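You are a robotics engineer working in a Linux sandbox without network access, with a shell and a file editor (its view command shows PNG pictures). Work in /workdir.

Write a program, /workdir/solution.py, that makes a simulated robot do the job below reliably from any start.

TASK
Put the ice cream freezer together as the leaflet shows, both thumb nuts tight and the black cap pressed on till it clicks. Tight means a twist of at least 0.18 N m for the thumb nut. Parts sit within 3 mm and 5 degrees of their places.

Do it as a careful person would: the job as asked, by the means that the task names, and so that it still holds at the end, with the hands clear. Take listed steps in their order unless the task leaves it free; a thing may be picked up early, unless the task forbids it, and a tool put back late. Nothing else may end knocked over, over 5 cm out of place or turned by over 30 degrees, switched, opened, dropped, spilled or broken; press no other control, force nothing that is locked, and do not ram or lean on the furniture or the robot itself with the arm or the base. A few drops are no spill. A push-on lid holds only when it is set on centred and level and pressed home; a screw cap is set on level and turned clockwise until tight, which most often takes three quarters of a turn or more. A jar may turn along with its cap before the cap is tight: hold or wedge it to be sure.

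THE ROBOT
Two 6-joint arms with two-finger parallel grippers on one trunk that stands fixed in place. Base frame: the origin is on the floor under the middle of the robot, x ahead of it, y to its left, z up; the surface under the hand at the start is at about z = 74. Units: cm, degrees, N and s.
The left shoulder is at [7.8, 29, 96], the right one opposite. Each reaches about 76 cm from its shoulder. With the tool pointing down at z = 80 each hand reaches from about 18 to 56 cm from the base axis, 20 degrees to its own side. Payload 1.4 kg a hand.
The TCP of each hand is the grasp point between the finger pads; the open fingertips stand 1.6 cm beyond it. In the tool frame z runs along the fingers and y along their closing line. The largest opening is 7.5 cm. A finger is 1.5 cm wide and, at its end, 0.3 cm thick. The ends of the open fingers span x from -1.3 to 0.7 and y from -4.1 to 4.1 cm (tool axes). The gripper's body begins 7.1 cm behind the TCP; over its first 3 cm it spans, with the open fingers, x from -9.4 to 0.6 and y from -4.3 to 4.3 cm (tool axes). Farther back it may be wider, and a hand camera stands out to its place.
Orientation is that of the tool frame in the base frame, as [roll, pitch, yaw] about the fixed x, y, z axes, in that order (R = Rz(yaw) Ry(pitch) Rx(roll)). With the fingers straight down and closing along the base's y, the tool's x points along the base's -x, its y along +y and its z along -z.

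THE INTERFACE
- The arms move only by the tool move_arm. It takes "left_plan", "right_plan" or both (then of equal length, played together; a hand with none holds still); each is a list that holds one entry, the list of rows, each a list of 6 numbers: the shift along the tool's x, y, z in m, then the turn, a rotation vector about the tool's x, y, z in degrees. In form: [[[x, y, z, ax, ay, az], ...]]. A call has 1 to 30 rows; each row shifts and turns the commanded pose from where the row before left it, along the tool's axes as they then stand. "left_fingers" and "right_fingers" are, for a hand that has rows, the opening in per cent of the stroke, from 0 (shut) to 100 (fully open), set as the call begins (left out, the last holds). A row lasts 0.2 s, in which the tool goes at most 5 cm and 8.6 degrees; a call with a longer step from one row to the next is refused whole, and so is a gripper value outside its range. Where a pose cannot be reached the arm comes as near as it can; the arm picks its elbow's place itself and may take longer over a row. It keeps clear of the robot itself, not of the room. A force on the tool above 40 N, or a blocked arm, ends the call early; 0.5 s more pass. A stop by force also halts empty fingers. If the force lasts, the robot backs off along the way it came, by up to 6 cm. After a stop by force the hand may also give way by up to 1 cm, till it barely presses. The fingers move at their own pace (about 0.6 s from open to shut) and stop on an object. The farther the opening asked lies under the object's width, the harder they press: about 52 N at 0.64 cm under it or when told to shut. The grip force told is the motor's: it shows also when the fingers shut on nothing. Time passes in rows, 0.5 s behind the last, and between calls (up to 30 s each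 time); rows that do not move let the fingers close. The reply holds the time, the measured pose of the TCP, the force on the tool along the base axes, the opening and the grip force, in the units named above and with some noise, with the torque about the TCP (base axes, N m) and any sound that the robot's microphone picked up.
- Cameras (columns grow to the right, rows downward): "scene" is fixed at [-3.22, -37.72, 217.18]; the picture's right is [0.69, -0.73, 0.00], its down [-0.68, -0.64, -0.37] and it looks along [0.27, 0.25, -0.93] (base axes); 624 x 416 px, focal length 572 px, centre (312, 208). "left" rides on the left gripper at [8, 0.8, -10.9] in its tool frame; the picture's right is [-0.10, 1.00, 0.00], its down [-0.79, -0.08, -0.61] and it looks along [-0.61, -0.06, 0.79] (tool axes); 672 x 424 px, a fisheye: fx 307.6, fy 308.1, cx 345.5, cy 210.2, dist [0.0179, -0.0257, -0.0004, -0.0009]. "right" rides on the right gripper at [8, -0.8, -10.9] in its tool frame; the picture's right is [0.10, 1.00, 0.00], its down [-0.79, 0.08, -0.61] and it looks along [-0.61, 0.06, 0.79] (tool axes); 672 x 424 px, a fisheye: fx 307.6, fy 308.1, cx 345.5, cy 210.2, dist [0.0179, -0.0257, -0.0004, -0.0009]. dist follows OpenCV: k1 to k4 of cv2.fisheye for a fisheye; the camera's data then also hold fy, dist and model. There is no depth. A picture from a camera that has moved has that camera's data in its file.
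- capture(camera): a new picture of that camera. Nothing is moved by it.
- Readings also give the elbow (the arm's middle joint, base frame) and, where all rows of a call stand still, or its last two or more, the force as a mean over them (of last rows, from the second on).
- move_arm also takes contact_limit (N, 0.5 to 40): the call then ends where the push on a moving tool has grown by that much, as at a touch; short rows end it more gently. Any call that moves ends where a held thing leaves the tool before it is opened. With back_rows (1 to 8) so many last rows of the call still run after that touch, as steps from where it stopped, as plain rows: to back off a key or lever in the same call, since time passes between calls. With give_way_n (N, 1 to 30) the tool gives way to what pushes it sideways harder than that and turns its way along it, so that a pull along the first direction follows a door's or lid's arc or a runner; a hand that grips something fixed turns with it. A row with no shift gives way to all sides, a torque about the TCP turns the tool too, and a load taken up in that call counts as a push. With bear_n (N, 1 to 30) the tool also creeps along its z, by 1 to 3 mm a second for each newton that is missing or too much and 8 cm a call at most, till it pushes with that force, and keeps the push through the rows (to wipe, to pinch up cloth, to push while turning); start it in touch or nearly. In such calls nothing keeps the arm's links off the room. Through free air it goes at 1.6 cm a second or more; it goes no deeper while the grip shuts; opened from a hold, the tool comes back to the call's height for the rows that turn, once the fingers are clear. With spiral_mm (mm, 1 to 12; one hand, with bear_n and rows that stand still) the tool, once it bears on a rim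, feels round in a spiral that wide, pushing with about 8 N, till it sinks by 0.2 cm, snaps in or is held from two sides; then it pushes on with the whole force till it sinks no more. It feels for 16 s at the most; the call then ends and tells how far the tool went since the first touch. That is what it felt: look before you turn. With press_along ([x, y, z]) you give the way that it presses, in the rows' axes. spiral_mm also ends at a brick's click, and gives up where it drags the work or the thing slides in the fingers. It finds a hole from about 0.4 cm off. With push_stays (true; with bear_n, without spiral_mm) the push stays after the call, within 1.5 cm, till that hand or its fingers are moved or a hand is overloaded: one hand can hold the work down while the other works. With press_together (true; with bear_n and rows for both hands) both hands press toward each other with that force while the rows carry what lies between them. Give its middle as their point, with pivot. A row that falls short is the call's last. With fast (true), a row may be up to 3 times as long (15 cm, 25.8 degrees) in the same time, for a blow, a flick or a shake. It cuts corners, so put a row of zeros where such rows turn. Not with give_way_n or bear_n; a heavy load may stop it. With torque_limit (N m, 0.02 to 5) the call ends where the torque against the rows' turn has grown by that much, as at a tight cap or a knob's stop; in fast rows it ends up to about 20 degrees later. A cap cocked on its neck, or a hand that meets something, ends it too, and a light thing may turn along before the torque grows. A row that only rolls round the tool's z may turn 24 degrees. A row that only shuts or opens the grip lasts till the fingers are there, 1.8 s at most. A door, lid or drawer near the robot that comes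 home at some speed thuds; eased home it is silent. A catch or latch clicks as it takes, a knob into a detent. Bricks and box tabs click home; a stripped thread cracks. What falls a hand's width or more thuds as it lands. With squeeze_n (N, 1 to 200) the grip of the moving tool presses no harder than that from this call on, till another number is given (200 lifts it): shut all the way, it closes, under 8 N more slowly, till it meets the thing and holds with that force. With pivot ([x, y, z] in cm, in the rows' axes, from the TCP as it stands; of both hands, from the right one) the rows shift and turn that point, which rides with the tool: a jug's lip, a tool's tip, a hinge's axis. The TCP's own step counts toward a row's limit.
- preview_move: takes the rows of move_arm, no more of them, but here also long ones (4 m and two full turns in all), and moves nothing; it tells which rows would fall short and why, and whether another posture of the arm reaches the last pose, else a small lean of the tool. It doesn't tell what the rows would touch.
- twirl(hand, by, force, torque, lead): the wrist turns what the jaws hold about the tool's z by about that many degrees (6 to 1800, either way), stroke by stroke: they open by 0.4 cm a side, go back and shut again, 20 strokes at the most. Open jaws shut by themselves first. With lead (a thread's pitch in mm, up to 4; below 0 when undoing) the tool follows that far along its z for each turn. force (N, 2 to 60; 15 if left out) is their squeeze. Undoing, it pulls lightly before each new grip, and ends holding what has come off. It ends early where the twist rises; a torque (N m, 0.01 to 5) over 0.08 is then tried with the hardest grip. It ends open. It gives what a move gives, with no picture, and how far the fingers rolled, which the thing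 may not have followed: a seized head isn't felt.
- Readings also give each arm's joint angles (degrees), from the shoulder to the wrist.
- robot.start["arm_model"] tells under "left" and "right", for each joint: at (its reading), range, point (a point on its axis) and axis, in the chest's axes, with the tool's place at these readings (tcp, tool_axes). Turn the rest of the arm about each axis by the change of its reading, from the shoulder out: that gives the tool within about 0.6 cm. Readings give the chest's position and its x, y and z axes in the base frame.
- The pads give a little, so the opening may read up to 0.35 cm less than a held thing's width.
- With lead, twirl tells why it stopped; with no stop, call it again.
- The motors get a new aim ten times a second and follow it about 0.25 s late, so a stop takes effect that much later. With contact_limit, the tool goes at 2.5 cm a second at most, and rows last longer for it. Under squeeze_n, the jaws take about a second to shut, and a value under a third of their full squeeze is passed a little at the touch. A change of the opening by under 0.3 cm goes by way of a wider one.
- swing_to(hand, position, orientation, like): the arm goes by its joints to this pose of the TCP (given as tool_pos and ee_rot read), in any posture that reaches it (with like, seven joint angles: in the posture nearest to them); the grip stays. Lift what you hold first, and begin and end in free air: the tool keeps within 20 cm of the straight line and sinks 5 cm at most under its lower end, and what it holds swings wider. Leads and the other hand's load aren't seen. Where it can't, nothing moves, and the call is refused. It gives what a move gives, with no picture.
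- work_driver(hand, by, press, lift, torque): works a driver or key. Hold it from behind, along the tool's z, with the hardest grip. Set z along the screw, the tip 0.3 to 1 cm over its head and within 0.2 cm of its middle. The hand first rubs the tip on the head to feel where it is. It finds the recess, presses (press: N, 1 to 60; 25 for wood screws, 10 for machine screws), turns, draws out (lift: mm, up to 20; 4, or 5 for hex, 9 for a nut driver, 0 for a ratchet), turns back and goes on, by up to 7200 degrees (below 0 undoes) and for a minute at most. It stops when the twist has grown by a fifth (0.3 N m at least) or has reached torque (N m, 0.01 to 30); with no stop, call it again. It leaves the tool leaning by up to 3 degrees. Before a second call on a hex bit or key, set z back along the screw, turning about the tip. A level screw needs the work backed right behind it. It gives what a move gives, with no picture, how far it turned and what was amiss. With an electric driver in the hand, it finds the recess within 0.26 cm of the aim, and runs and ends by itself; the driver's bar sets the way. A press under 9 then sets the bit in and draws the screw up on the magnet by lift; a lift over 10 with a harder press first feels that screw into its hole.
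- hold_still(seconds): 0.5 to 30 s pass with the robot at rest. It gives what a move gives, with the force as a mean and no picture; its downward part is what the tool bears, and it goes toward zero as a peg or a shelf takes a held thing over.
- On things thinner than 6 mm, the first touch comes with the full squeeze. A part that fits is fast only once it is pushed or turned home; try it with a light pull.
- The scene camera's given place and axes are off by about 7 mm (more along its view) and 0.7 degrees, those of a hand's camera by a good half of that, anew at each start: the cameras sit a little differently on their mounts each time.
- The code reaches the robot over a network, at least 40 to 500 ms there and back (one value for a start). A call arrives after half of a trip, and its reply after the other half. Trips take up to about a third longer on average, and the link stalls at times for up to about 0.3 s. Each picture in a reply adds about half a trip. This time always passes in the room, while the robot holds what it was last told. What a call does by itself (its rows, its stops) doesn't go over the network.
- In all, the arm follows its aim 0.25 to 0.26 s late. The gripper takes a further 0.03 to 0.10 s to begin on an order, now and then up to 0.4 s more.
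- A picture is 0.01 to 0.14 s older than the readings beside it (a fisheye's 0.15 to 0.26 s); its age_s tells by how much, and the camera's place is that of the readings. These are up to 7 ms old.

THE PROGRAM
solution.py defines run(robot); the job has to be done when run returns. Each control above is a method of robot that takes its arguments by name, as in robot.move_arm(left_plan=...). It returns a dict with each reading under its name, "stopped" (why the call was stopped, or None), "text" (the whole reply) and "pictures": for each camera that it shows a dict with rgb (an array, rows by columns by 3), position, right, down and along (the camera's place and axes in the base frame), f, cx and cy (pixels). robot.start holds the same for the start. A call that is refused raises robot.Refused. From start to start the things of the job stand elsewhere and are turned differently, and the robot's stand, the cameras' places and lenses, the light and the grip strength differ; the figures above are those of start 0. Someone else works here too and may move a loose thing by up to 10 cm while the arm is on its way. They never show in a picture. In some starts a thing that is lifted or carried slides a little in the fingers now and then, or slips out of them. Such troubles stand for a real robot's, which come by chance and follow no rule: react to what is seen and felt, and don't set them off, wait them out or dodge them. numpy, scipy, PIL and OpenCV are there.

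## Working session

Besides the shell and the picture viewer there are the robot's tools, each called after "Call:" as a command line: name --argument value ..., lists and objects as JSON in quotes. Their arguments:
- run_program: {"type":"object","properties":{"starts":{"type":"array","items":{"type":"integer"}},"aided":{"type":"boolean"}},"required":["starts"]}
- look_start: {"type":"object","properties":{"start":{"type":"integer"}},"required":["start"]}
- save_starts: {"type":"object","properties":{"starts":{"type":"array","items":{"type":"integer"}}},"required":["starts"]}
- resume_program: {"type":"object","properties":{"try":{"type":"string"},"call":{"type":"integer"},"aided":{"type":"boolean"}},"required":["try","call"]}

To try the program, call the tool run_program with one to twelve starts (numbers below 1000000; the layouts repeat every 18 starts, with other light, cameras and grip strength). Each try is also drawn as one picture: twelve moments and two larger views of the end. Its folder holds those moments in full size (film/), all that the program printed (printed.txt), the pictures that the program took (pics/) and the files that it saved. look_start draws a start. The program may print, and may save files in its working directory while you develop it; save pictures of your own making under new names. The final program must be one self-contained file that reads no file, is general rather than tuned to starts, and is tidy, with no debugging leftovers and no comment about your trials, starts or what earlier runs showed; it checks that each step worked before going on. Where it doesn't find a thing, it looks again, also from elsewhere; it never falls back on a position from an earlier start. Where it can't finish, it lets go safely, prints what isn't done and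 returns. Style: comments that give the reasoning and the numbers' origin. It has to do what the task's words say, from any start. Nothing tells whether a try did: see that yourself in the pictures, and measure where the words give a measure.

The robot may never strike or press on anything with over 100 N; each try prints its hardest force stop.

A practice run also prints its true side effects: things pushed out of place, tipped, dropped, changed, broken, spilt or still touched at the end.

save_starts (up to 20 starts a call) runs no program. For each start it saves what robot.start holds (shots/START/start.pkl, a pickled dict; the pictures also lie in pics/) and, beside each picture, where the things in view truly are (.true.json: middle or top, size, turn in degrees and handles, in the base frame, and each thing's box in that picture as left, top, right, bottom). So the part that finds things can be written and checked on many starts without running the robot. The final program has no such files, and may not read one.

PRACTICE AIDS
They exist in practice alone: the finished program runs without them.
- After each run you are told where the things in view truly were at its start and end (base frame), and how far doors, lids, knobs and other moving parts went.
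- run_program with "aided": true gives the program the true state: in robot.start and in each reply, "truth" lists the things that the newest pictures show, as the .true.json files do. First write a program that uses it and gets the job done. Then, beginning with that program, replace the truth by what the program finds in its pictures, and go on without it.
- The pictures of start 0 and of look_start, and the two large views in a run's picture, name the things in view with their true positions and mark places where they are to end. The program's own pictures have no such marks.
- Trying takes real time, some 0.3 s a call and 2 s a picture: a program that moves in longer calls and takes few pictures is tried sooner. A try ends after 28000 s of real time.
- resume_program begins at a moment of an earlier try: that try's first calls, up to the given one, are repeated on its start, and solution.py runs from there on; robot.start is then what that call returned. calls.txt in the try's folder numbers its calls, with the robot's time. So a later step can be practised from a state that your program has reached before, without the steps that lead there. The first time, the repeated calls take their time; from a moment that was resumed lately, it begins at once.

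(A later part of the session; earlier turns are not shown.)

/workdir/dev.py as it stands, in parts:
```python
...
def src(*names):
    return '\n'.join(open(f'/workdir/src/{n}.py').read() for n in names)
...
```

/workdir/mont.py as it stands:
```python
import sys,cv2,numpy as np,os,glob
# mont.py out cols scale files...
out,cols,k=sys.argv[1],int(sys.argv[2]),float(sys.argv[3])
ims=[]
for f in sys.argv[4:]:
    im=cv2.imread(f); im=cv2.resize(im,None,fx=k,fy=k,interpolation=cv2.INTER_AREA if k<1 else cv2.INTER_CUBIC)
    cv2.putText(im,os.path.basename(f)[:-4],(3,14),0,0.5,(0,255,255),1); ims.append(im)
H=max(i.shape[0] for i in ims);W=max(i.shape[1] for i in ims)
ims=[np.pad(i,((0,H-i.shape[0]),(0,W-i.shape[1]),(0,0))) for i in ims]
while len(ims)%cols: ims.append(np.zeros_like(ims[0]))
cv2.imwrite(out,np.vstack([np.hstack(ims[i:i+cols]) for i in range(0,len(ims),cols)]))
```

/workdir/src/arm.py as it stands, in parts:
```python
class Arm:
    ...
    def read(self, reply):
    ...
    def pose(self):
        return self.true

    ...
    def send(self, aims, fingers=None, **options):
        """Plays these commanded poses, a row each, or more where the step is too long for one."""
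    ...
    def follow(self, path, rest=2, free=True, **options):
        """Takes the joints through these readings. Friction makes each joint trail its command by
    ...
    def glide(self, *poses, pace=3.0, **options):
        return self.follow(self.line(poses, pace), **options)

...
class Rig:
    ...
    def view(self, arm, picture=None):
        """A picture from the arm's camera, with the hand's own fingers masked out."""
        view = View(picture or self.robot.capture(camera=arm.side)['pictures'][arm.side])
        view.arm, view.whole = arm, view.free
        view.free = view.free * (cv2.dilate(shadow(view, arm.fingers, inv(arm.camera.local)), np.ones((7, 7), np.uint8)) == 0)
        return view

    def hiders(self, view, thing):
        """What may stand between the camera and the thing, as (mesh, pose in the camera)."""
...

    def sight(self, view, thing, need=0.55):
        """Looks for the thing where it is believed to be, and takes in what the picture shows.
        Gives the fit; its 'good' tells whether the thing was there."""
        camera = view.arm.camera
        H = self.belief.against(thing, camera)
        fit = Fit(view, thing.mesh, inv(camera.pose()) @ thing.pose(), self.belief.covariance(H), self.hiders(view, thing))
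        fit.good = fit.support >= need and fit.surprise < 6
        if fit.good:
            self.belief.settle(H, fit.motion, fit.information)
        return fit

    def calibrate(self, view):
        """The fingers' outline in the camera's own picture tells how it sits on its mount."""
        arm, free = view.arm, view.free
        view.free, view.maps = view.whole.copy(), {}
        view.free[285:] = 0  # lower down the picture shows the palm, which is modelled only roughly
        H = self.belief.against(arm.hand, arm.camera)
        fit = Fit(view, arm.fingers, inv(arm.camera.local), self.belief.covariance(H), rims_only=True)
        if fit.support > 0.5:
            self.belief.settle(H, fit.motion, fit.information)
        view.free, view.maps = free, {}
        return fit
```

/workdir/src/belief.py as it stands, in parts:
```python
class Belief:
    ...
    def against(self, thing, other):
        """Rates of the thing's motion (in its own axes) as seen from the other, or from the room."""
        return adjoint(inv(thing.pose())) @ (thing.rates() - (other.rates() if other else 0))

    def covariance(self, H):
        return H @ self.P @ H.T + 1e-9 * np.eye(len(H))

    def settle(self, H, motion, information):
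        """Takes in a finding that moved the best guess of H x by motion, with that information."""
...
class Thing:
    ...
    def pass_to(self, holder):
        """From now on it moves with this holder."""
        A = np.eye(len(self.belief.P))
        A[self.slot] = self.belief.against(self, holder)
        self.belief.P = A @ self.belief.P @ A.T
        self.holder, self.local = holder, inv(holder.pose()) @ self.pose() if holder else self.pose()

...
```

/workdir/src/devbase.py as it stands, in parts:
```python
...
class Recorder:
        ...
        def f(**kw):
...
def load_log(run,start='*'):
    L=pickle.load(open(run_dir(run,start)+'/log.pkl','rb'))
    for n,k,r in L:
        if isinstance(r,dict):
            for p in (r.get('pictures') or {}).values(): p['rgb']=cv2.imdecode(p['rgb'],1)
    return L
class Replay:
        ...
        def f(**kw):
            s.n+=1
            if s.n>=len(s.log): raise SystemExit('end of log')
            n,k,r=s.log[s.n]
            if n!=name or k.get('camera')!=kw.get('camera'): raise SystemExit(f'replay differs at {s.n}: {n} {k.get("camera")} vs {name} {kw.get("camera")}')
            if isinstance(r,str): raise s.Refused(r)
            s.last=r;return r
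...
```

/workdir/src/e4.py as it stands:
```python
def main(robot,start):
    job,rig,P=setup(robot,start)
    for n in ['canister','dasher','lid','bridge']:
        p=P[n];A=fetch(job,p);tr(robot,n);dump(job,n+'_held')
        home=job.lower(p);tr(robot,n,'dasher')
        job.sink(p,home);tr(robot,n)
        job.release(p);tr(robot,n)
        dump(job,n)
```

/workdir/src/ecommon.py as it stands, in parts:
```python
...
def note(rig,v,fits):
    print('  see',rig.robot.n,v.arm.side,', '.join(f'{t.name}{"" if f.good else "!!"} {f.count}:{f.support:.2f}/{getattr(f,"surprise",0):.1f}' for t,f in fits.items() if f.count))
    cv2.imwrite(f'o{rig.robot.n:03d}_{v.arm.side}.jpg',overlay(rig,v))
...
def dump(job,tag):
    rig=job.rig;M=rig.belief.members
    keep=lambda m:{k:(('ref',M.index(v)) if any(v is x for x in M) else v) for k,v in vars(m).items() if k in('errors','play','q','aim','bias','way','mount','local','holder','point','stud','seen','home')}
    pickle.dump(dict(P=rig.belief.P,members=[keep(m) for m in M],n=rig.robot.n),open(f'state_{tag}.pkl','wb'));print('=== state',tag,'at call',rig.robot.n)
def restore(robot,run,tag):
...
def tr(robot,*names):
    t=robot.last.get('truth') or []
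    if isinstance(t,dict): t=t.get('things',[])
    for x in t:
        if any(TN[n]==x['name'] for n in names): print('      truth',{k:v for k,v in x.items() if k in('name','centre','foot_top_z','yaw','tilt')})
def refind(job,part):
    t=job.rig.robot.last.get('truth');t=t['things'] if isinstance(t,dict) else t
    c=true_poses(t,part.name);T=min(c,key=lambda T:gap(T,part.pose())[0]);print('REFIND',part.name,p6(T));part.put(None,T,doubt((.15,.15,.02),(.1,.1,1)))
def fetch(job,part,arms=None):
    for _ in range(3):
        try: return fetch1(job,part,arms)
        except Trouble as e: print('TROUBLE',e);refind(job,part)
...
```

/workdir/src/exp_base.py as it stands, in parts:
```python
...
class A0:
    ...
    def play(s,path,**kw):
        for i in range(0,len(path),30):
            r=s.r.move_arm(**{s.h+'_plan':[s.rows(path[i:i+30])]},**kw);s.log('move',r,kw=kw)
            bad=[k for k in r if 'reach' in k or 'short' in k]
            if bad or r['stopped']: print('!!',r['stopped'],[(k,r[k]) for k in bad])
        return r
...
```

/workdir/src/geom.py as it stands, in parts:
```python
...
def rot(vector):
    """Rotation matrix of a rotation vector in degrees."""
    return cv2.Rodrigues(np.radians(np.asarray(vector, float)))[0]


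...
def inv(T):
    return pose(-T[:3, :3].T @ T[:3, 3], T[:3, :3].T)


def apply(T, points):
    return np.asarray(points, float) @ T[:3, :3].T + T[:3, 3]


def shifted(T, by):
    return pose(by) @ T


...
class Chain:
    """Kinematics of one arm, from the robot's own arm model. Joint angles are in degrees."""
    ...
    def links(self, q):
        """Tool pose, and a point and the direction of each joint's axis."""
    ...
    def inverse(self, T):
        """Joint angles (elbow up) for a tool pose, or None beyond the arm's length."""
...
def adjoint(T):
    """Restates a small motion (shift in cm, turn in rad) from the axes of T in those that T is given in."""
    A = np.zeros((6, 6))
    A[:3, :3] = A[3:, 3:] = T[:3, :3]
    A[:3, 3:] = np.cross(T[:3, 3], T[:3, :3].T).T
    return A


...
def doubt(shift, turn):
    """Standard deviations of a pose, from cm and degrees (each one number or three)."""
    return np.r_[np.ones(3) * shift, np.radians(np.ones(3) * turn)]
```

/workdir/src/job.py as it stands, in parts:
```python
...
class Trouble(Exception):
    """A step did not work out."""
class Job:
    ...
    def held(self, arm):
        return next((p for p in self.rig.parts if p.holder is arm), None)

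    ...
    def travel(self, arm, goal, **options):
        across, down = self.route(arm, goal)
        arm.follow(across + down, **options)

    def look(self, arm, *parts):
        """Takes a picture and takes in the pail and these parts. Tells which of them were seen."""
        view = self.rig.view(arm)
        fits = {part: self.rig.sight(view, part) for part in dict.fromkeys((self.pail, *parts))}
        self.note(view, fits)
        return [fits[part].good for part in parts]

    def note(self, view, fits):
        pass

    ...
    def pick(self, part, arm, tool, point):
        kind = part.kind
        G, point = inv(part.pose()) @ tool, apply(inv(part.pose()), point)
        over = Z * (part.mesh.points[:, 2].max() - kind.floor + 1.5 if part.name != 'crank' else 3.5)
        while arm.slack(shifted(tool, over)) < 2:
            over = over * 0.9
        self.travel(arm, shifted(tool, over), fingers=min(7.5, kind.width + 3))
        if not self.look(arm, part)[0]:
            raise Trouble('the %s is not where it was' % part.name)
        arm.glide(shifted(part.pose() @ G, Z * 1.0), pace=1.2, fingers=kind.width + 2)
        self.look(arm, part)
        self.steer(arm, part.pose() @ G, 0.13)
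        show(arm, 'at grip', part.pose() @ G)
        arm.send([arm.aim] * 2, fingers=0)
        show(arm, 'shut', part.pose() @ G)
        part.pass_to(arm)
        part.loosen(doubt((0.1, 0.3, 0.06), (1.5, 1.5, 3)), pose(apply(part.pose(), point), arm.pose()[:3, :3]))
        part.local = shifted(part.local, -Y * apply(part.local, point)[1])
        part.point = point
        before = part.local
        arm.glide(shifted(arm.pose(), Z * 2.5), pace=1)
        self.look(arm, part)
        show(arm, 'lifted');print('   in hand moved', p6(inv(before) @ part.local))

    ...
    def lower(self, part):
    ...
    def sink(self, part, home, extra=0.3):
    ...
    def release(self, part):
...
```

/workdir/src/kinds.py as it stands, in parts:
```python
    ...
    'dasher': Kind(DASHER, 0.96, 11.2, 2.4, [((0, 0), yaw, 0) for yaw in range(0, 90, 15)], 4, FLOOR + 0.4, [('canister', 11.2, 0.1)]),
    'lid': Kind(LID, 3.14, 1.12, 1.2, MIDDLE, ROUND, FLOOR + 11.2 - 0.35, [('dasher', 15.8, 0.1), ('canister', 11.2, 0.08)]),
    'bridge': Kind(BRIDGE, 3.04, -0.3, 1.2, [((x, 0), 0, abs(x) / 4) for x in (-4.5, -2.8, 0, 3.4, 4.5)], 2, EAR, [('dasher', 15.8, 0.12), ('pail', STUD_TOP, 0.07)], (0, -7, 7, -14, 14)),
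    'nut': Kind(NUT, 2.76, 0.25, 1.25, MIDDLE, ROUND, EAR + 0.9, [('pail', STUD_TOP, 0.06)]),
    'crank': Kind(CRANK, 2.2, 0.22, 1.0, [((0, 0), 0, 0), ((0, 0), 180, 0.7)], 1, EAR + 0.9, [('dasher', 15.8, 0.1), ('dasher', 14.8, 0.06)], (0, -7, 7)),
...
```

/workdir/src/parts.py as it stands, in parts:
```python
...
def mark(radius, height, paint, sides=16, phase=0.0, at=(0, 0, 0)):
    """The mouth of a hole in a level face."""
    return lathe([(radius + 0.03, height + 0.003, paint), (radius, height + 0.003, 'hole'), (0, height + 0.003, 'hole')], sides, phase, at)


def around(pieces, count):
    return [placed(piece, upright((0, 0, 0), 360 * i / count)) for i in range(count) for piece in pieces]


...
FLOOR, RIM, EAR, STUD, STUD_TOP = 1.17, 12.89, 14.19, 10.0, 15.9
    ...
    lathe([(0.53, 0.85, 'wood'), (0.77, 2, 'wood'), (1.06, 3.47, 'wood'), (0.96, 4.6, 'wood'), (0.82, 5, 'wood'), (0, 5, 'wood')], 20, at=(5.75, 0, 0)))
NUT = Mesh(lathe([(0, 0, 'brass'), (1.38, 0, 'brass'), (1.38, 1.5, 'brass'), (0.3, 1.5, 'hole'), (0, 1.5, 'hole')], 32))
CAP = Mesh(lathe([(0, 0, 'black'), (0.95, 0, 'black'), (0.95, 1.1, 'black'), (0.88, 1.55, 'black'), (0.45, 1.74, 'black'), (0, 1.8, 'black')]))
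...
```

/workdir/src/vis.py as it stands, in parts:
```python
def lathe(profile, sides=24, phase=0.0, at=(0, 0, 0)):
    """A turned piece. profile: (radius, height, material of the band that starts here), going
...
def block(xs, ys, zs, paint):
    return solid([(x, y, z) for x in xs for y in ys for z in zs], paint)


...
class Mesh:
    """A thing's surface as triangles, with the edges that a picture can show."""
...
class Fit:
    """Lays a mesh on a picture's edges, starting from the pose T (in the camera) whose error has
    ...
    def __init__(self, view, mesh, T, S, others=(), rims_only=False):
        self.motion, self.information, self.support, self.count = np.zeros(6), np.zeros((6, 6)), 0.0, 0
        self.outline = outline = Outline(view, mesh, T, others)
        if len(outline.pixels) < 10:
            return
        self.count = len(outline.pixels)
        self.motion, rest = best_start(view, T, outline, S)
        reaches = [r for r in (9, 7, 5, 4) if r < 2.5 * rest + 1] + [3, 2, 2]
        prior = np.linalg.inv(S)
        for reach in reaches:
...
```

View /workdir/v/a.png

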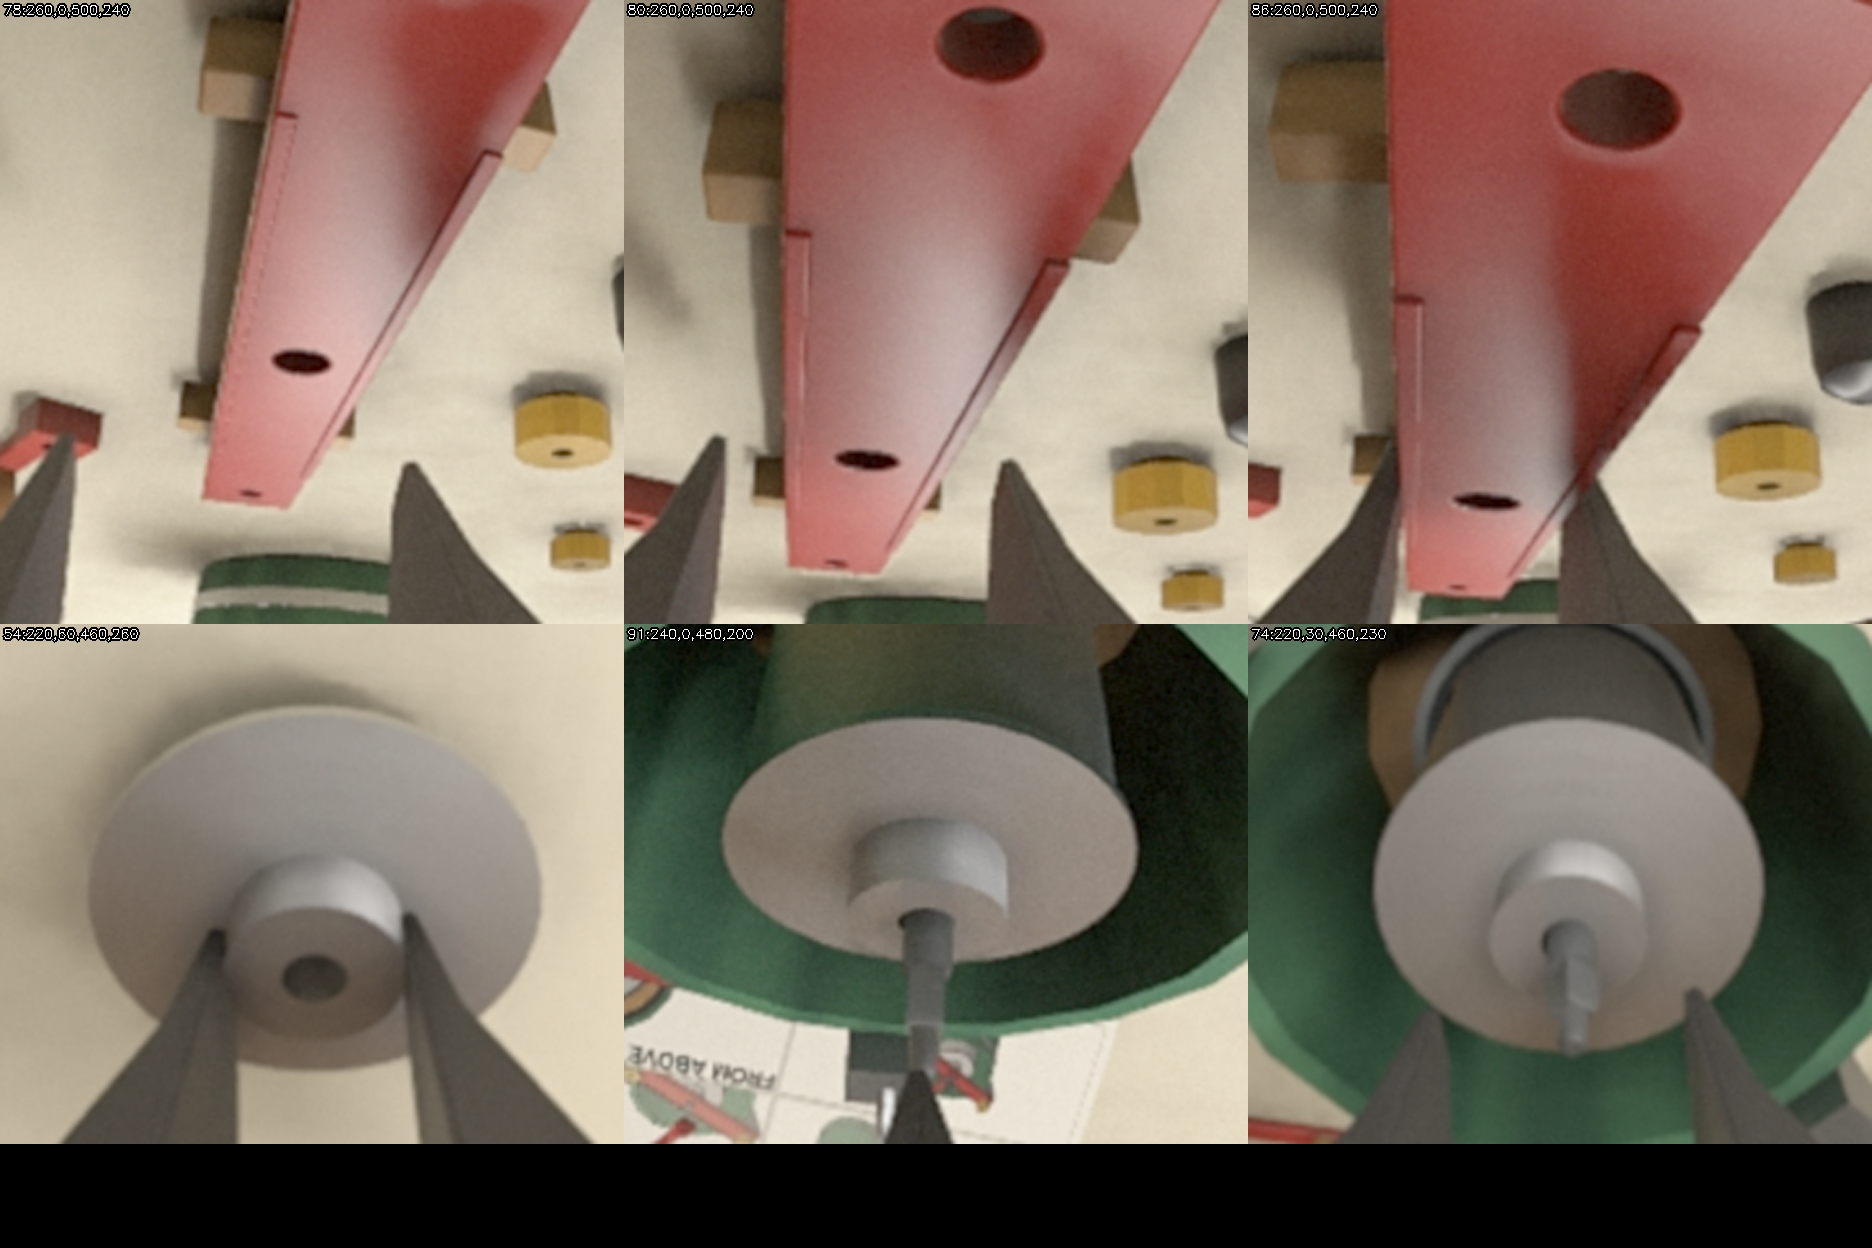

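```bash
cd /workdir && python3 - <<'E'
s=open('src/parts.py').read()
a=s.index("LID = ");b=s.index("REST = ")
s=s[:a]+'''LID = Mesh(lathe([(0, 0, 'tin'), (3.6, 0, 'tin'), (3.6, 0.6, 'tin'), (4.25, 0.6, 'tin'), (4.25, 0.85, 'tin'), (1.57, 0.85, 'tin'),
                  (1.57, 2.35, 'tin'), (0.56, 2.35, 'hole'), (0, 2.35, 'hole')], 40))
BRIDGE = Mesh(block((-11.3, 11.3), (-1.5, 1.5), (0, 0.8), 'red'), mark(0.58, 0.8, 'red'),
              *around([mark(0.37, 0.8, 'red', at=(STUD, 0, 0)), block((-7, 7), (1.3, 1.5), (0.8, 0.9), 'red')], 2))
'''+s[b:]
s=s.replace("NUT = Mesh(lathe([(0, 0, 'brass'), (1.38, 0, 'brass'), (1.38, 1.5, 'brass')","NUT = Mesh(lathe([(0, 0, 'brass'), (0.9, 0, 'brass'), (0.9, 0.3, 'brass'), (1.38, 0.3, 'brass'), (1.38, 1.5, 'brass')")
open('src/parts.py','w').write(s)
s=open('src/kinds.py').read()
s=s.replace("FLOOR + 11.2 - 0.35","FLOOR + 11.2 - 0.6").replace("EAR + 0.9","EAR + 0.8")
open('src/kinds.py','w').write(s)
s=open('src/arm.py').read()
a=s.index("    def sight(");b=s.index("    def calibrate(")
s=s[:a]+'''    def sight(self, view, thing, jumps=(), need=0.55):
        """Looks for the thing where it is believed to be, and takes in what the picture shows. jumps:
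        covariances of sudden moves that it may have made; one counts if it explains the picture
        clearly better. Gives the fit; its 'good' tells whether the thing was there."""
        camera = view.arm.camera
        H = self.belief.against(thing, camera)
        T, S, others = inv(camera.pose()) @ thing.pose(), self.belief.covariance(H), self.hiders(view, thing)
        fit, leap = Fit(view, thing.mesh, T, S, others), 0
        for jump in jumps:
            if fit.support > 0.85 and fit.surprise < 3:
                break
            wide = Fit(view, thing.mesh, T, S + jump, others)
            if wide.support > fit.support + 0.06 or (fit.surprise > 4.5 and wide.support > fit.support - 0.02):
                fit, leap = wide, jump
        fit.good, fit.leapt = fit.support >= need and fit.surprise < 6, np.any(leap)
        if fit.good:
            self.belief.P[thing.slot, thing.slot] += leap
            self.belief.settle(H, fit.motion, fit.information)
        return fit

'''+s[b:]
open('src/arm.py','w').write(s)
s=open('src/vis.py').read()
s=s.replace("self.motion, self.information, self.support, self.count = np.zeros(6), np.zeros((6, 6)), 0.0, 0","self.motion, self.information, self.support, self.surprise, self.count = np.zeros(6), np.zeros((6, 6)), 0.0, 0.0, 0")
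open('src/vis.py','w').write(s)
s=open('src/job.py').read()
s=s.replace("fits = {part: self.rig.sight(view, part) for part","fits = {part: self.rig.sight(view, part, self.jumps(part)) for part")
s=s.replace("    def note(self, view, fits):",'''    def jumps(self, part):
        """Covariances of the sudden moves that a part may make. Between the pads it slides and swings
        in their plane; standing, it is pushed over the table or shifts within its play."""
        if isinstance(part.holder, Arm):
            axes = adjoint(pose(part.point, part.local[:3, :3].T))
            return [np.linalg.multi_dot([axes, np.diag(doubt((k, 0.1 * k, k), (3 * k, 10 * k, 5 * k)) ** 2), axes.T]) for k in (0.15, 0.6)]
        return [np.diag(doubt((k, k, 0.02), (0.3, 0.3, 10 * k)) ** 2) for k in (0.25,)]

    def note(self, view, fits):''')
s=s.replace("""        arm.follow(across + down, **options)
""","""        arm.follow(across + down, **options)
        self.check_hold(arm)

    def check_hold(self, arm):
        part = self.held(arm)
        if part and arm.halted:
            arm.send([arm.aim] * 3)
        if part and arm.width < max(0.12, part.kind.width - 0.8):
            part.pass_to(None)
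            raise Trouble('the %s left the fingers' % part.name)
""")
s=s.replace("""        part.point = point
        before = part.local
        arm.glide(shifted(arm.pose(), Z * 2.5), pace=1)
""","""        part.point = point
        before = part.local
        arm.glide(shifted(arm.pose(), Z * 2.5), pace=1)
        self.check_hold(arm)
""")
open('src/job.py','w').write(s)
s=open('src/ecommon.py').read()
s=s.replace("""{getattr(f,"surprise",0):.1f}'""","""{f.surprise:.1f}{"J" if f.leapt else ""}'""")
s=s.replace("""    t=job.rig.robot.last.get('truth');""","""    job.rig.robot.capture(camera='scene');t=job.rig.robot.last.get('truth');""")
s=s.replace("""print('      truth',{k:v for k,v in x.items() if k in('name','centre','foot_top_z','yaw','tilt')})""","""print('      truth',*[v for k,v in x.items() if k not in('size','box')])""")
s+='''
def carry(job,p,arms=None,tag=None):
    for _ in range(3):
        A=fetch(job,p,arms);tr(job.rig.robot,p.name)
        try: home=job.lower(p);tr(job.rig.robot,p.name,'dasher');return A,home
        except Trouble as e: print('TROUBLE',e);refind(job,p)
'''
open('src/ecommon.py','w').write(s)
open('src/e4.py','w').write('''def main(robot,start):
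    job,rig,P=restore(robot,9,'lid')
    for n in ['bridge']:
        p=P[n];A,home=carry(job,p);dump(job,n+'_held')
        job.sink(p,home);tr(robot,n)
        job.release(p);tr(robot,n)
        dump(job,n)
    p=P['nut'];A,home=carry(job,p);dump(job,'nut_held')
''')
E
./mk.sh geom vis belief parts arm plan kinds job devbase ecommon e4; echo 'cut -c1-200 /workdir/runs/$(ls /workdir/runs | tail -1)/dbg.txt' > last.sh; chmod +x last.sh
```

```text
(no output)
```

Call:
resume_program --try "009_start2" --call 74 --aided true

```text
start 2: the program ran to its end; ended at 256 s after 68 calls; force stops 0; side effects: churn nut0 is still touched; picture: runs/010_start2/film.png
truly, at the start (base frame, cm): freezer pail middle [45.0, 15.7, 81.9], turned 29.0 degrees; cream canister middle [48.0, 35.3, 79.6], turned -105.0 degrees; dasher middle [34.2, 34.9, 81.9], turned -85.0 degrees; canister lid middle [45.0, 51.9, 75.2], turned -102.0 degrees; bridge middle [50.8, -18.1, 75.7], turned -92.0 degrees; crank middle [59.0, -6.1, 76.5], turned 59.0 degrees; thumb nut middle [43.0, -13.9, 74.7], turned 65.0 degrees; thumb nut middle [35.9, -1.3, 74.7], turned -130.0 degrees; crank cap middle [43.7, -20.4, 74.9], turned -126.0 degrees; bridge rest middle [50.8, -18.1, 74.6], turned -92.0 degrees
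truly, at the end (base frame, cm): freezer pail middle [45.0, 15.7, 81.9], turned 29.0 degrees; cream canister middle [45.0, 15.8, 80.8], turned -133.0 degrees; dasher middle [45.0, 15.9, 83.5], turned -146.0 degrees; canister lid middle [45.0, 15.9, 87.0], turned -150.0 degrees; bridge middle [45.1, 15.8, 88.8], turned -151.0 degrees; crank middle [59.0, -6.1, 76.5], turned 59.0 degrees; thumb nut middle [53.5, 20.3, 91.3], turned 144.0 degrees; thumb nut middle [35.9, -1.3, 74.7], turned -130.0 degrees; crank cap middle [43.7, -20.4, 74.9], turned -126.0 degrees; leaflet middle [76.4, 24.7, 87.3], turned -86.0 degrees; bridge rest middle [50.8, -18.1, 74.6], turned -92.0 degrees
```

```bash
cd /workdir && ls runs | tail -2; ./last.sh
```

```text
009_start2
010_start2
PICK bridge right cost 3.793787572799337 lean 40.025384976264036 at [ 50.72 -18.72  76.53]
  see 78 right pail 202:0.85/3.2, bridge 509:0.84/2.9
  see 80 right pail 154:0.87/0.7, bridge 377:0.85/2.6
at grip right # 81 true [ 50.85 -18.75  76.53] err [ 0.11 -0.03  0.01] [-0.14 -0.02  0.01] F [ 1.2 -0.5  1.6] [-0.01  0.03  0.02] w 5.02 0.1
shut right # 82 true [ 50.78 -18.76  76.39] err [ 0.04 -0.04 -0.13] [-0.05 -0.1   0.04] F [-0.2 -0.4  2.9] [-0.17  0.   -0.01] w 2.97 56.6
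  see 84 right pail 112:0.92/1.1, bridge 310:0.68/1.0
lifted right # 84 true [ 50.   -18.85  77.71]  F [-0.5 -1.3 -3.3] [ 0.08 -0.03  0.  ] w 2.97 57.3
   in hand moved [-0.08 -0.03 -0.03  0.81 -0.15  0.13]
      truth bridge [50.0, -18.2, 77.0] -92.0 2 [76.4, 77.5]
   # 85 move_arm stopped in row 8 (right hand): the held thing left the tool; the commanded pose is now the measured one {'stopped in row 8 (right hand)': 'the held thing left the tool; the commanded 
TROUBLE the bridge left the fingers
REFIND bridge [  51.5  -18.6   75.2   -0.    -0.  -107. ]
PICK bridge right cost 3.299013025021543 lean 40.0 at [ 51.33 -19.14  76.55]
  see 89 right pail 132:0.87/0.8, bridge 394:0.82/2.5
  see 91 right pail 88:0.87/1.2, bridge 379:0.80/1.2
at grip right # 94 true [ 51.38 -19.13  76.47] err [ 0.09  0.01 -0.05] [-0.07 -0.09 -0.04] F [-1.1 -0.1 -1.4] [0.01 0.03 0.  ] w 5.05 0.2
shut right # 95 true [ 51.59 -19.06  76.55] err [0.3  0.09 0.03] [-0.03 -0.59  0.08] F [ 0.3  0.  -0.2] [ 0.03 -0.06  0.03] w 2.97 57.3
  see 97 right pail 98:0.83/0.9, bridge 293:0.72/1.8
lifted right # 97 true [ 50.96 -19.19  78.19]  F [-1.2 -0.1 -4.4] [ 0.05 -0.06  0.04] w 2.97 56.9
   in hand moved [-0.14  0.    0.09  1.89 -0.33  0.02]
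      truth bridge [51.1, -18.8, 77.4] -107.0 1 [76.8, 78.0]
  see 99 right pail 256:0.99/1.7, bridge 301:0.69/1.1
   gate dasher 15.8 off [-0.52 -0.47  0.7 ] [-0.23  1.77  0.69] sd [0.03 0.05 0.05] F [-2.3 -2.4 -1. ]
  see 101 right pail 265:1.00/4.0, bridge 300:0.70/0.7
   gate dasher 15.8 off [ 0.15 -0.11  0.28] [0.26 0.4  0.09] sd [0.03 0.04 0.05] F [1.2 0.6 1. ]
  see 103 right pail 287:0.98/2.4, bridge 301:0.65/0.5
   gate dasher 15.8 off [-0.1   0.04 -0.19] [0.04 0.39 0.1 ] sd [0.03 0.04 0.05] F [4.3 4.2 0.9]
  see 104 right pail 286:0.96/0.9, bridge 302:0.68/0.5
   gate pail 15.9 off [-0.09  0.3   1.1 ] [0.09 0.42 0.16] sd [0.01 0.01 0.01] F [4.3 4.2 0.9]
  see 106 right pail 378:0.96/1.4, bridge 299:0.69/0.6J
   gate pail 15.9 off [-0.19  0.15 -0.43] [-0.12 -0.07  0.26] sd [0.02 0.01 0.01] F [ 5.5  7.9 -0.4]
  see 108 right pail 364:0.96/1.0, bridge 298:0.72/0.4
   gate pail 15.9 off [-0.24  0.05  0.03] [-0.19 -0.05  0.31] sd [0.01 0.01 0.01] F [-2.8 -3.3 -4.4]
  see 110 right pail 340:0.98/2.3, bridge 306:0.70/0.2
   gate pail 15.9 off [-0.12  0.06  0.29] [ 0.22  0.06 -0.12] sd [0.01 0.01 0.01] F [-5.  -6.6 -2.9]
  see 112 right pail 342:0.98/1.9, bridge 307:0.71/0.3
   gate pail 15.9 off [-0.01  0.13  0.34] [ 0.29 -0.26  0.14] sd [0.01 0.01 0.01] F [-0.5  0.3 -0.4]
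      truth dasher [45.0, 15.9, 83.5] -146.0 0 [75.6, 91.4]
      truth bridge [45.0, 15.6, 90.7] -151.0 1 [90.2, 91.2]
=== state bridge_held at call 113
   sunk [0.07 0.14 0.76] F [2.6 7.1 6.1]
  see 115 right pail 456:0.89/2.7, bridge 305:0.66/0.4
   seen [0.1  0.13 0.9 ] [ 0.95 -0.32 -0.09]
      truth bridge [45.1, 15.8, 89.7] -151.0 2 [89.0, 90.3]
  see 118 right pail 303:0.99/1.9, bridge 400:0.64/3.0J
   released bridge [ -0.03  -0.12  14.68  -0.23  -0.77 179.84]
      truth bridge [45.1, 15.8, 88.8] -151.0 0 [88.3, 89.2]
=== state bridge at call 118
PICK nut left cost 0.9981696509462977 lean 23.999808203959304 at [ 42.78 -13.65  75.98]
  see 123 left nut 92:0.90/2.5J
  see 125 left nut 98:0.88/1.7
at grip left # 128 true [ 42.99 -14.06  75.89] err [-0.    0.04 -0.08] [ 0.21  0.18 -0.04] F [ 5.7 -4.7 -0.1] [0.06 0.01 0.  ] w 4.79 0.0
shut left # 129 true [ 42.97 -14.03  75.81] err [-0.02  0.06 -0.16] [-0.04  0.18 -0.01] F [ 5.1 -5.6  0.9] [0.11 0.02 0.03] w 2.54 56.9
  see 131 left nut 63:0.91/0.8
lifted left # 131 true [ 42.63 -13.59  77.25]  F [-0.4  0.4 -3.3] [-0.07 -0.07  0.03] w 2.54 56.7
   in hand moved [-0.07 -0.05 -0.   -0.29  0.51  0.53]
      truth thumb nut [42.5, -13.5, 76.1] 61.0 1 [75.3, 76.9]
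      truth thumb nut [35.9, -1.3, 74.7] -130.0 0 [74.0, 75.5]
  see 133 left pail 239:0.94/0.2, nut 63:0.96/1.8
   gate pail 15.9 off [ 0.03 -0.31  0.96] [-0.2  -0.75 -0.69] sd [0.04 0.05 0.04] F [ 2.9 -1.1  1.4]
  see 135 left pail 243:0.95/0.5, nut 63:0.89/1.2
   gate pail 15.9 off [0.15 0.03 0.61] [-0.14 -0.87  0.12] sd [0.03 0.04 0.03] F [-2.1  0.3  0.1]
  see 137 left pail 244:0.98/2.4, nut 62:0.93/1.0
   gate pail 15.9 off [0.08 0.01 0.23] [-0.09 -0.56 -0.27] sd [0.03 0.04 0.03] F [-0.4 -0.1  0.8]
  see 139 left pail 250:0.99/0.3, nut 64:0.94/0.7
   gate pail 15.9 off [-0.16  0.06 -0.13] [-0.12  0.11  0.31] sd [0.03 0.03 0.03] F [-7.3  2.2 -2.8]
  see 141 left pail 245:0.99/1.1, nut 63:0.99/0.8
   gate pail 15.9 off [-0.06  0.03  0.02] [0.08 0.23 0.16] sd [0.03 0.03 0.03] F [-7.   2.4 -2.9]
      truth dasher [45.0, 15.9, 83.5] -146.0 0 [75.6, 91.4]
      truth thumb nut [53.5, 20.3, 91.3] 144.0 1 [90.6, 92.1]
      truth thumb nut [35.9, -1.3, 74.7] -130.0 0 [74.0, 75.5]
=== state nut_held at call 142
```

```bash
cd /workdir && cat > t15.py <<'E'
from dev import *
exec(src('geom','vis','belief','parts','arm','devbase'))
def series(run,start,side):
    L=load_log(run,start);s=L[0][2];ch=Chain(s['arm_model'][side],np.array(s['chest position']))
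    rd=lambda r:pose(r[side+'_tool_pos'],Rotation.from_euler('xyz',r[side+'_ee_rot'],degrees=True).as_matrix())
    aim=rd(s);q=ch.inverse(aim);out=[]
    for i,(n,k,r) in enumerate(L):
        if n!='move_arm' or isinstance(r,str) or side+'_plan' not in k: continue
        cmds=[ch.inverse(aim)]
        for row in k[side+'_plan'][0]:
            aim=aim@pose(np.array(row[:3])*100,rot(row[3:]));cmds.append(ch.inverse(aim))
        if r['stopped']: break
        qn=ch.inverse(rd(r));T,pts,ax=ch.links(qn)
        F,M=np.array(r[side+'_contact_force']),np.array(r[side+'_ft_torque'])
        tau=np.sum(ax*(np.cross((T[:3,3]-pts)/100,F)+M),axis=1)
        lever=np.sum(ax*np.cross(apply(T,[-3.5,0,-9.5])-pts,-Z),axis=1)
        out.append(dict(i=i,cmds=np.array(cmds),q0=q,q=qn,w=cmds[-1]-qn,tau=tau,lever=lever,width=r[side+'_gripper_width'],grip=r[side+'_gripper_force']));q=qn
    return out
if __name__=='__main__':
  for run,start,side in [(8,2,'left'),(8,2,'right'),(8,5,'left'),(8,5,'right')]:
    S=series(run,start,side);print(run,start,side,len(S))
    for j in range(6):
        A=[];y=[];t=[]
        for x in S:
            c=x['cmds'][:,j];d=c[-1]-c[max(0,len(c)-6)]
            if abs(d)<1.5: continue
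            A.append([1,np.sign(d),x['lever'][j]/30,np.sign(d)*abs(x['lever'][j])/30]);y.append(x['w'][j]);t.append(x['tau'][j])
        A=np.array(A);y=np.array(y);c=np.linalg.solve(A.T@A+np.diag([0,0,.05,.05]),A.T@y)
        print('  j',j+1,len(y),'b,d,b_lever,d_lever',c,'res',np.round(np.std(y-A@c),3),'kp Nm/deg',np.round(np.polyfit(y,t,1),2))
  for x in series(9,2,'left')[:36]: print(x['i'],'dq',x['q']-x['q0'],'w',x['w'],'tau',x['tau'],x['grip']>20)
E
python3 t15.py
```

```text
8 2 left 28
  j 1 22 b,d,b_lever,d_lever [0.03 0.15 0.   0.  ] res 0.121 kp Nm/deg [-0.79  0.13]
  j 2 23 b,d,b_lever,d_lever [ 0.28  0.14 -0.24  0.54] res 0.178 kp Nm/deg [0.87 0.13]
  j 3 24 b,d,b_lever,d_lever [-0.46  0.06  0.04  0.69] res 0.29 kp Nm/deg [-1.97 -0.5 ]
  j 4 18 b,d,b_lever,d_lever [ 0.18  0.6  -0.07  0.17] res 0.24 kp Nm/deg [1.2  0.04]
  j 5 16 b,d,b_lever,d_lever [ 0.05  0.48 -0.23  0.25] res 0.124 kp Nm/deg [ 0.01 -0.04]
  j 6 26 b,d,b_lever,d_lever [0.04 0.32 0.05 0.01] res 0.129 kp Nm/deg [-0.26  0.06]
8 2 right 28
  j 1 22 b,d,b_lever,d_lever [0.05 0.31 0.   0.  ] res 0.123 kp Nm/deg [-1.11  0.09]
  j 2 18 b,d,b_lever,d_lever [ 0.6   0.65 -0.52  0.06] res 0.193 kp Nm/deg [0.75 0.1 ]
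  j 3 19 b,d,b_lever,d_lever [-1.22  1.38  1.08 -0.83] res 0.289 kp Nm/deg [-1.99 -0.25]
  j 4 17 b,d,b_lever,d_lever [ 0.16  0.41 -0.63 -0.07] res 0.251 kp Nm/deg [1.04 0.29]
  j 5 14 b,d,b_lever,d_lever [-0.06  0.47 -0.81  0.6 ] res 0.136 kp Nm/deg [-0.02 -0.06]
  j 6 25 b,d,b_lever,d_lever [-0.    0.41 -0.1   0.  ] res 0.171 kp Nm/deg [-0.17 -0.02]
8 5 left 27
  j 1 24 b,d,b_lever,d_lever [-0.08  0.27  0.    0.  ] res 0.169 kp Nm/deg [-0.26  0.  ]
  j 2 21 b,d,b_lever,d_lever [ 1.52  1.44 -1.2  -0.58] res 0.655 kp Nm/deg [0.23 0.12]
  j 3 20 b,d,b_lever,d_lever [-2.8   2.26  2.66 -1.62] res 0.675 kp Nm/deg [-0.87 -0.08]
  j 4 16 b,d,b_lever,d_lever [ 0.26  0.57 -0.32 -0.22] res 0.578 kp Nm/deg [0.59 0.11]
  j 5 17 b,d,b_lever,d_lever [-0.1   0.5  -0.29  0.12] res 0.146 kp Nm/deg [0.03 0.  ]
  j 6 23 b,d,b_lever,d_lever [-0.03  0.39  0.03  0.07] res 0.189 kp Nm/deg [-0.2  -0.03]
8 5 right 28
  j 1 23 b,d,b_lever,d_lever [-2.6  -0.11  0.    0.  ] res 0.827 kp Nm/deg [-0.09 -0.24]
  j 2 25 b,d,b_lever,d_lever [ 3.69 -0.74 -1.72  1.67] res 2.169 kp Nm/deg [0.04 0.11]
  j 3 26 b,d,b_lever,d_lever [-7.53 -3.84  2.06  5.45] res 2.488 kp Nm/deg [-0.21 -1.02]
  j 4 23 b,d,b_lever,d_lever [4.   0.48 1.59 3.49] res 1.535 kp Nm/deg [ 0.25 -0.86]
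  j 5 17 b,d,b_lever,d_lever [-4.48  0.58  2.02 -1.53] res 1.049 kp Nm/deg [-0.05 -0.23]
  j 6 24 b,d,b_lever,d_lever [-1.28  0.12 -0.13  0.06] res 1.152 kp Nm/deg [0.01 0.01]
2 dq [-30.8   24.64  -8.83 -27.13  -3.57 -26.99] w [ 0.    1.01  0.03 -0.06 -0.2  -0.31] tau [-0.08 -0.67 -0.42  0.03 -0.    0.04] False
4 dq [ 0.7   2.55  3.32 -5.    0.4   0.49] w [ 0.16  0.97  0.33 -0.31  0.23  0.21] tau [-0.14 -0.39 -0.1   0.16  0.01 -0.03] False
6 dq [ 0.11  0.77  1.44 -1.91  0.    0.01] w [ 0.18  0.9   0.27 -0.37  0.31  0.23] tau [-0.14 -0.98 -0.45  0.15  0.02 -0.03] False
7 dq [ 0.    0.05  0.26 -0.51  0.    0.  ] w [0.18 0.85 0.01 0.14 0.31 0.23] tau [-0.14 -0.67 -0.02  0.33  0.03 -0.06] True
8 dq [ 0.08 -0.21 -3.09  4.99 -0.   -0.02] w [ 0.12 -1.86 -0.64  0.28  0.3   0.26] tau [-0.11  1.48  1.    0.04 -0.   -0.03] True
10 dq [ 27.87  -5.35 -20.93  24.04  -1.76  -1.8 ] w [-0.07  0.85 -0.81  0.29  0.23 -0.39] tau [-0.4   0.38  0.27  0.03  0.11 -0.01] True
13 dq [ -0.25   1.94  23.34 -24.97   0.08  -0.15] w [-0.37  0.44 -0.01 -0.19  0.17 -0.37] tau [ 0.12  0.25 -0.06 -0.17 -0.16  0.05] True
15 dq [-0.24 -0.06  0.72 -0.89 -0.04  0.35] w [-0.32 -1.42  0.24  0.35  0.38  0.22] tau [ 0.12  0.18 -1.41 -1.44 -0.14 -0.04] True
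17 dq [-0.01 -0.33  0.31 -0.09  0.01  0.08] w [-0.27 -1.5   0.08  1.47  0.55  0.32] tau [ 0.3   0.63 -1.13 -1.5  -0.14 -0.06] True
19 dq [ 0.   -0.39  0.15  0.33  0.04  0.2 ] w [-0.22 -1.36  0.07  1.48  0.66  0.17] tau [-0.3   0.34 -2.07 -2.27  0.04 -0.09] True
21 dq [-0.   -0.06  0.1  -0.13 -0.02 -0.1 ] w [-0.16 -1.11 -0.08  1.76  0.7  -0.12] tau [-0.32  0.54 -0.79 -1.15  0.07 -0.03] True
22 dq [ 0.02  0.38  1.79 -2.57 -0.01  0.02] w [-0.11  0.65  0.26  0.76  0.74 -0.26] tau [ 0.59 -1.32 -1.07 -0.26 -0.32  0.13] True
24 dq [ 0.04  0.19  0.03  0.58  0.31 -0.06] w [-0.15  0.46  0.23  0.18  0.43 -0.19] tau [ 0.24  0.32  1.19  0.9  -0.16  0.08] False
25 dq [-0.02 -2.49 -5.07  7.96  0.41 -0.02] w [-0.15 -0.61 -1.08  0.84  0.27 -0.22] tau [-0.58  0.94  0.93  0.27  0.21 -0.06] False
27 dq [-35.61 -34.64  34.29  -6.6    8.21  27.31] w [-0.26  0.75  0.21 -0.13  0.19  0.11] tau [ 0.11 -0.54 -0.46  0.05 -0.1  -0.  ] False
29 dq [ -0.2    3.86   9.34 -12.66  -0.04   0.07] w [-0.07  0.72  0.34 -0.59  0.26  0.62] tau [ 0.19 -0.46 -0.39  0.02 -0.08 -0.05] False
31 dq [ 0.3   1.29  1.62 -3.31 -0.02  0.62] w [ 0.18  0.6   0.39 -0.4   0.02  0.1 ] tau [-0.28 -0.63 -0.77 -0.17  0.14 -0.06] False
32 dq [-0.01  0.09 -0.    0.   -0.05  0.  ] w [ 0.19  0.51  0.4  -0.4   0.07  0.1 ] tau [ 0.03 -0.42 -0.34  0.11  0.02 -0.04] True
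33 dq [ 0.1  -2.1  -3.32  6.31 -0.03  0.02] w [ 0.13 -0.77 -1.11  0.23  0.11  0.28] tau [-0.37  0.83  0.78 -0.04  0.22 -0.08] True
35 dq [ 30.69  27.2  -58.86  30.35  -9.11 -33.92] w [ 0.01 -1.28  0.18 -0.63 -0.36 -0.17] tau [-0.1  -0.26 -1.79 -1.74  0.02 -0.01] True
37 dq [-0.32 -0.74  2.45 -1.8  -0.58 -0.49] w [-0.33 -1.55  0.57 -0.87 -0.33 -0.39] tau [-0.1  -0.38 -1.7  -1.51  0.02  0.03] True
39 dq [-0.24 -0.51  0.71 -0.5   0.04 -0.03] w [-0.4  -1.4   0.21 -0.61 -0.44 -0.09] tau [ 0.1   0.09 -1.42 -1.53 -0.04 -0.04] True
41 dq [ -0.28   0.63  24.38 -25.39  -0.25   0.32] w [-0.18  0.41  0.24 -0.76 -0.28 -0.01] tau [ 0.29 -0.38 -0.45 -0.1  -0.13  0.01] True
43 dq [ 0.06 -0.01  0.01  0.   -0.01 -0.04] w [-0.24  0.42  0.23 -0.76 -0.27  0.03] tau [ 0.15 -0.14 -0.13  0.03 -0.06  0.05] False
44 dq [-0.14 -2.38 -5.19  6.77 -0.09  0.09] w [-0.24 -0.49 -1.27  0.74 -0.29  0.02] tau [ 0.32  1.02  0.96  0.23 -0.06 -0.  ] False
46 dq [-50.7   23.88 -10.35  -6.55   3.73  11.87] w [ 0.03  0.83  0.3  -0.37  0.21  0.06] tau [-0.51 -0.79 -0.43  0.02  0.19 -0.07] False
48 dq [ 0.43  2.    2.34 -3.34  0.43  0.53] w [ 0.2   0.94 -0.53  0.05  0.06  0.39] tau [-0.15  0.29  0.94  0.79  0.03 -0.06] False
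50 dq [ 0.03  1.09 -0.1  -1.3  -0.19 -0.07] w [ 0.28  0.92  0.1  -0.21 -0.16  0.21] tau [-0.01 -0.61 -0.21  0.13  0.01 -0.04] False
51 dq [ 0.01 -0.03  0.62 -0.5  -0.11  0.01] w [ 0.31  1.07 -0.34  0.25 -0.08  0.15] tau [-0.13 -0.89 -0.44  0.05  0.07 -0.  ] False
52 dq [0.04 0.14 0.02 0.05 0.09 0.05] w [ 0.26  0.94 -0.36  0.19 -0.17  0.11] tau [-0.02 -0.1   0.65  0.65  0.07 -0.05] True
53 dq [ 0.06 -1.68 -1.6   4.08 -0.07 -0.02] w [ 0.26 -1.16 -0.99  0.82 -0.1   0.32] tau [ 0.12  1.26  0.57 -0.13  0.   -0.03] True
55 dq [ 50.96 -14.2  -13.86  28.8   -1.     2.26] w [-0.17 -0.71 -0.76  0.43 -0.04  0.  ] tau [-0.38 -0.33 -1.08 -0.95  0.1  -0.05] True
57 dq [-0.89 -0.45  2.5  -1.97  0.43 -0.39] w [-0.19 -0.75 -0.84  0.3   0.35 -0.37] tau [-0.3  -0.34 -1.66 -1.52  0.03  0.03] True
59 dq [-0.    0.06 -0.42 -0.03  0.18  0.18] w [-0.31 -0.23 -1.31  0.18  0.2  -0.05] tau [ 0.11  1.25  1.47  0.72 -0.01 -0.01] True
62 dq [  0.21   0.34  10.08 -10.36  -0.04   0.41] w [-0.04  0.74 -0.23 -0.32 -0.14  0.42] tau [ 0.03 -0.67 -0.55 -0.11 -0.06 -0.06] True
64 dq [ 0.17  0.24  0.29 -0.36 -0.09  0.17] w [ 0.07  0.72 -0.34 -0.24 -0.37  0.4 ] tau [-0.27 -0.46 -0.41 -0.09  0.13 -0.07] True
```

```bash
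cd /workdir && R=runs/010_start2; python3 mont.py v/a.png 3 0.46 $R/o103_right.jpg $R/o112_right.jpg $R/o115_right.jpg $R/o118_right.jpg $R/o131_left.jpg $R/o141_left.jpg; tail -3 $R/calls.txt
```

```text
140 253.5 s move_arm
141 253.9 s capture
142 255.7 s move_arm
```

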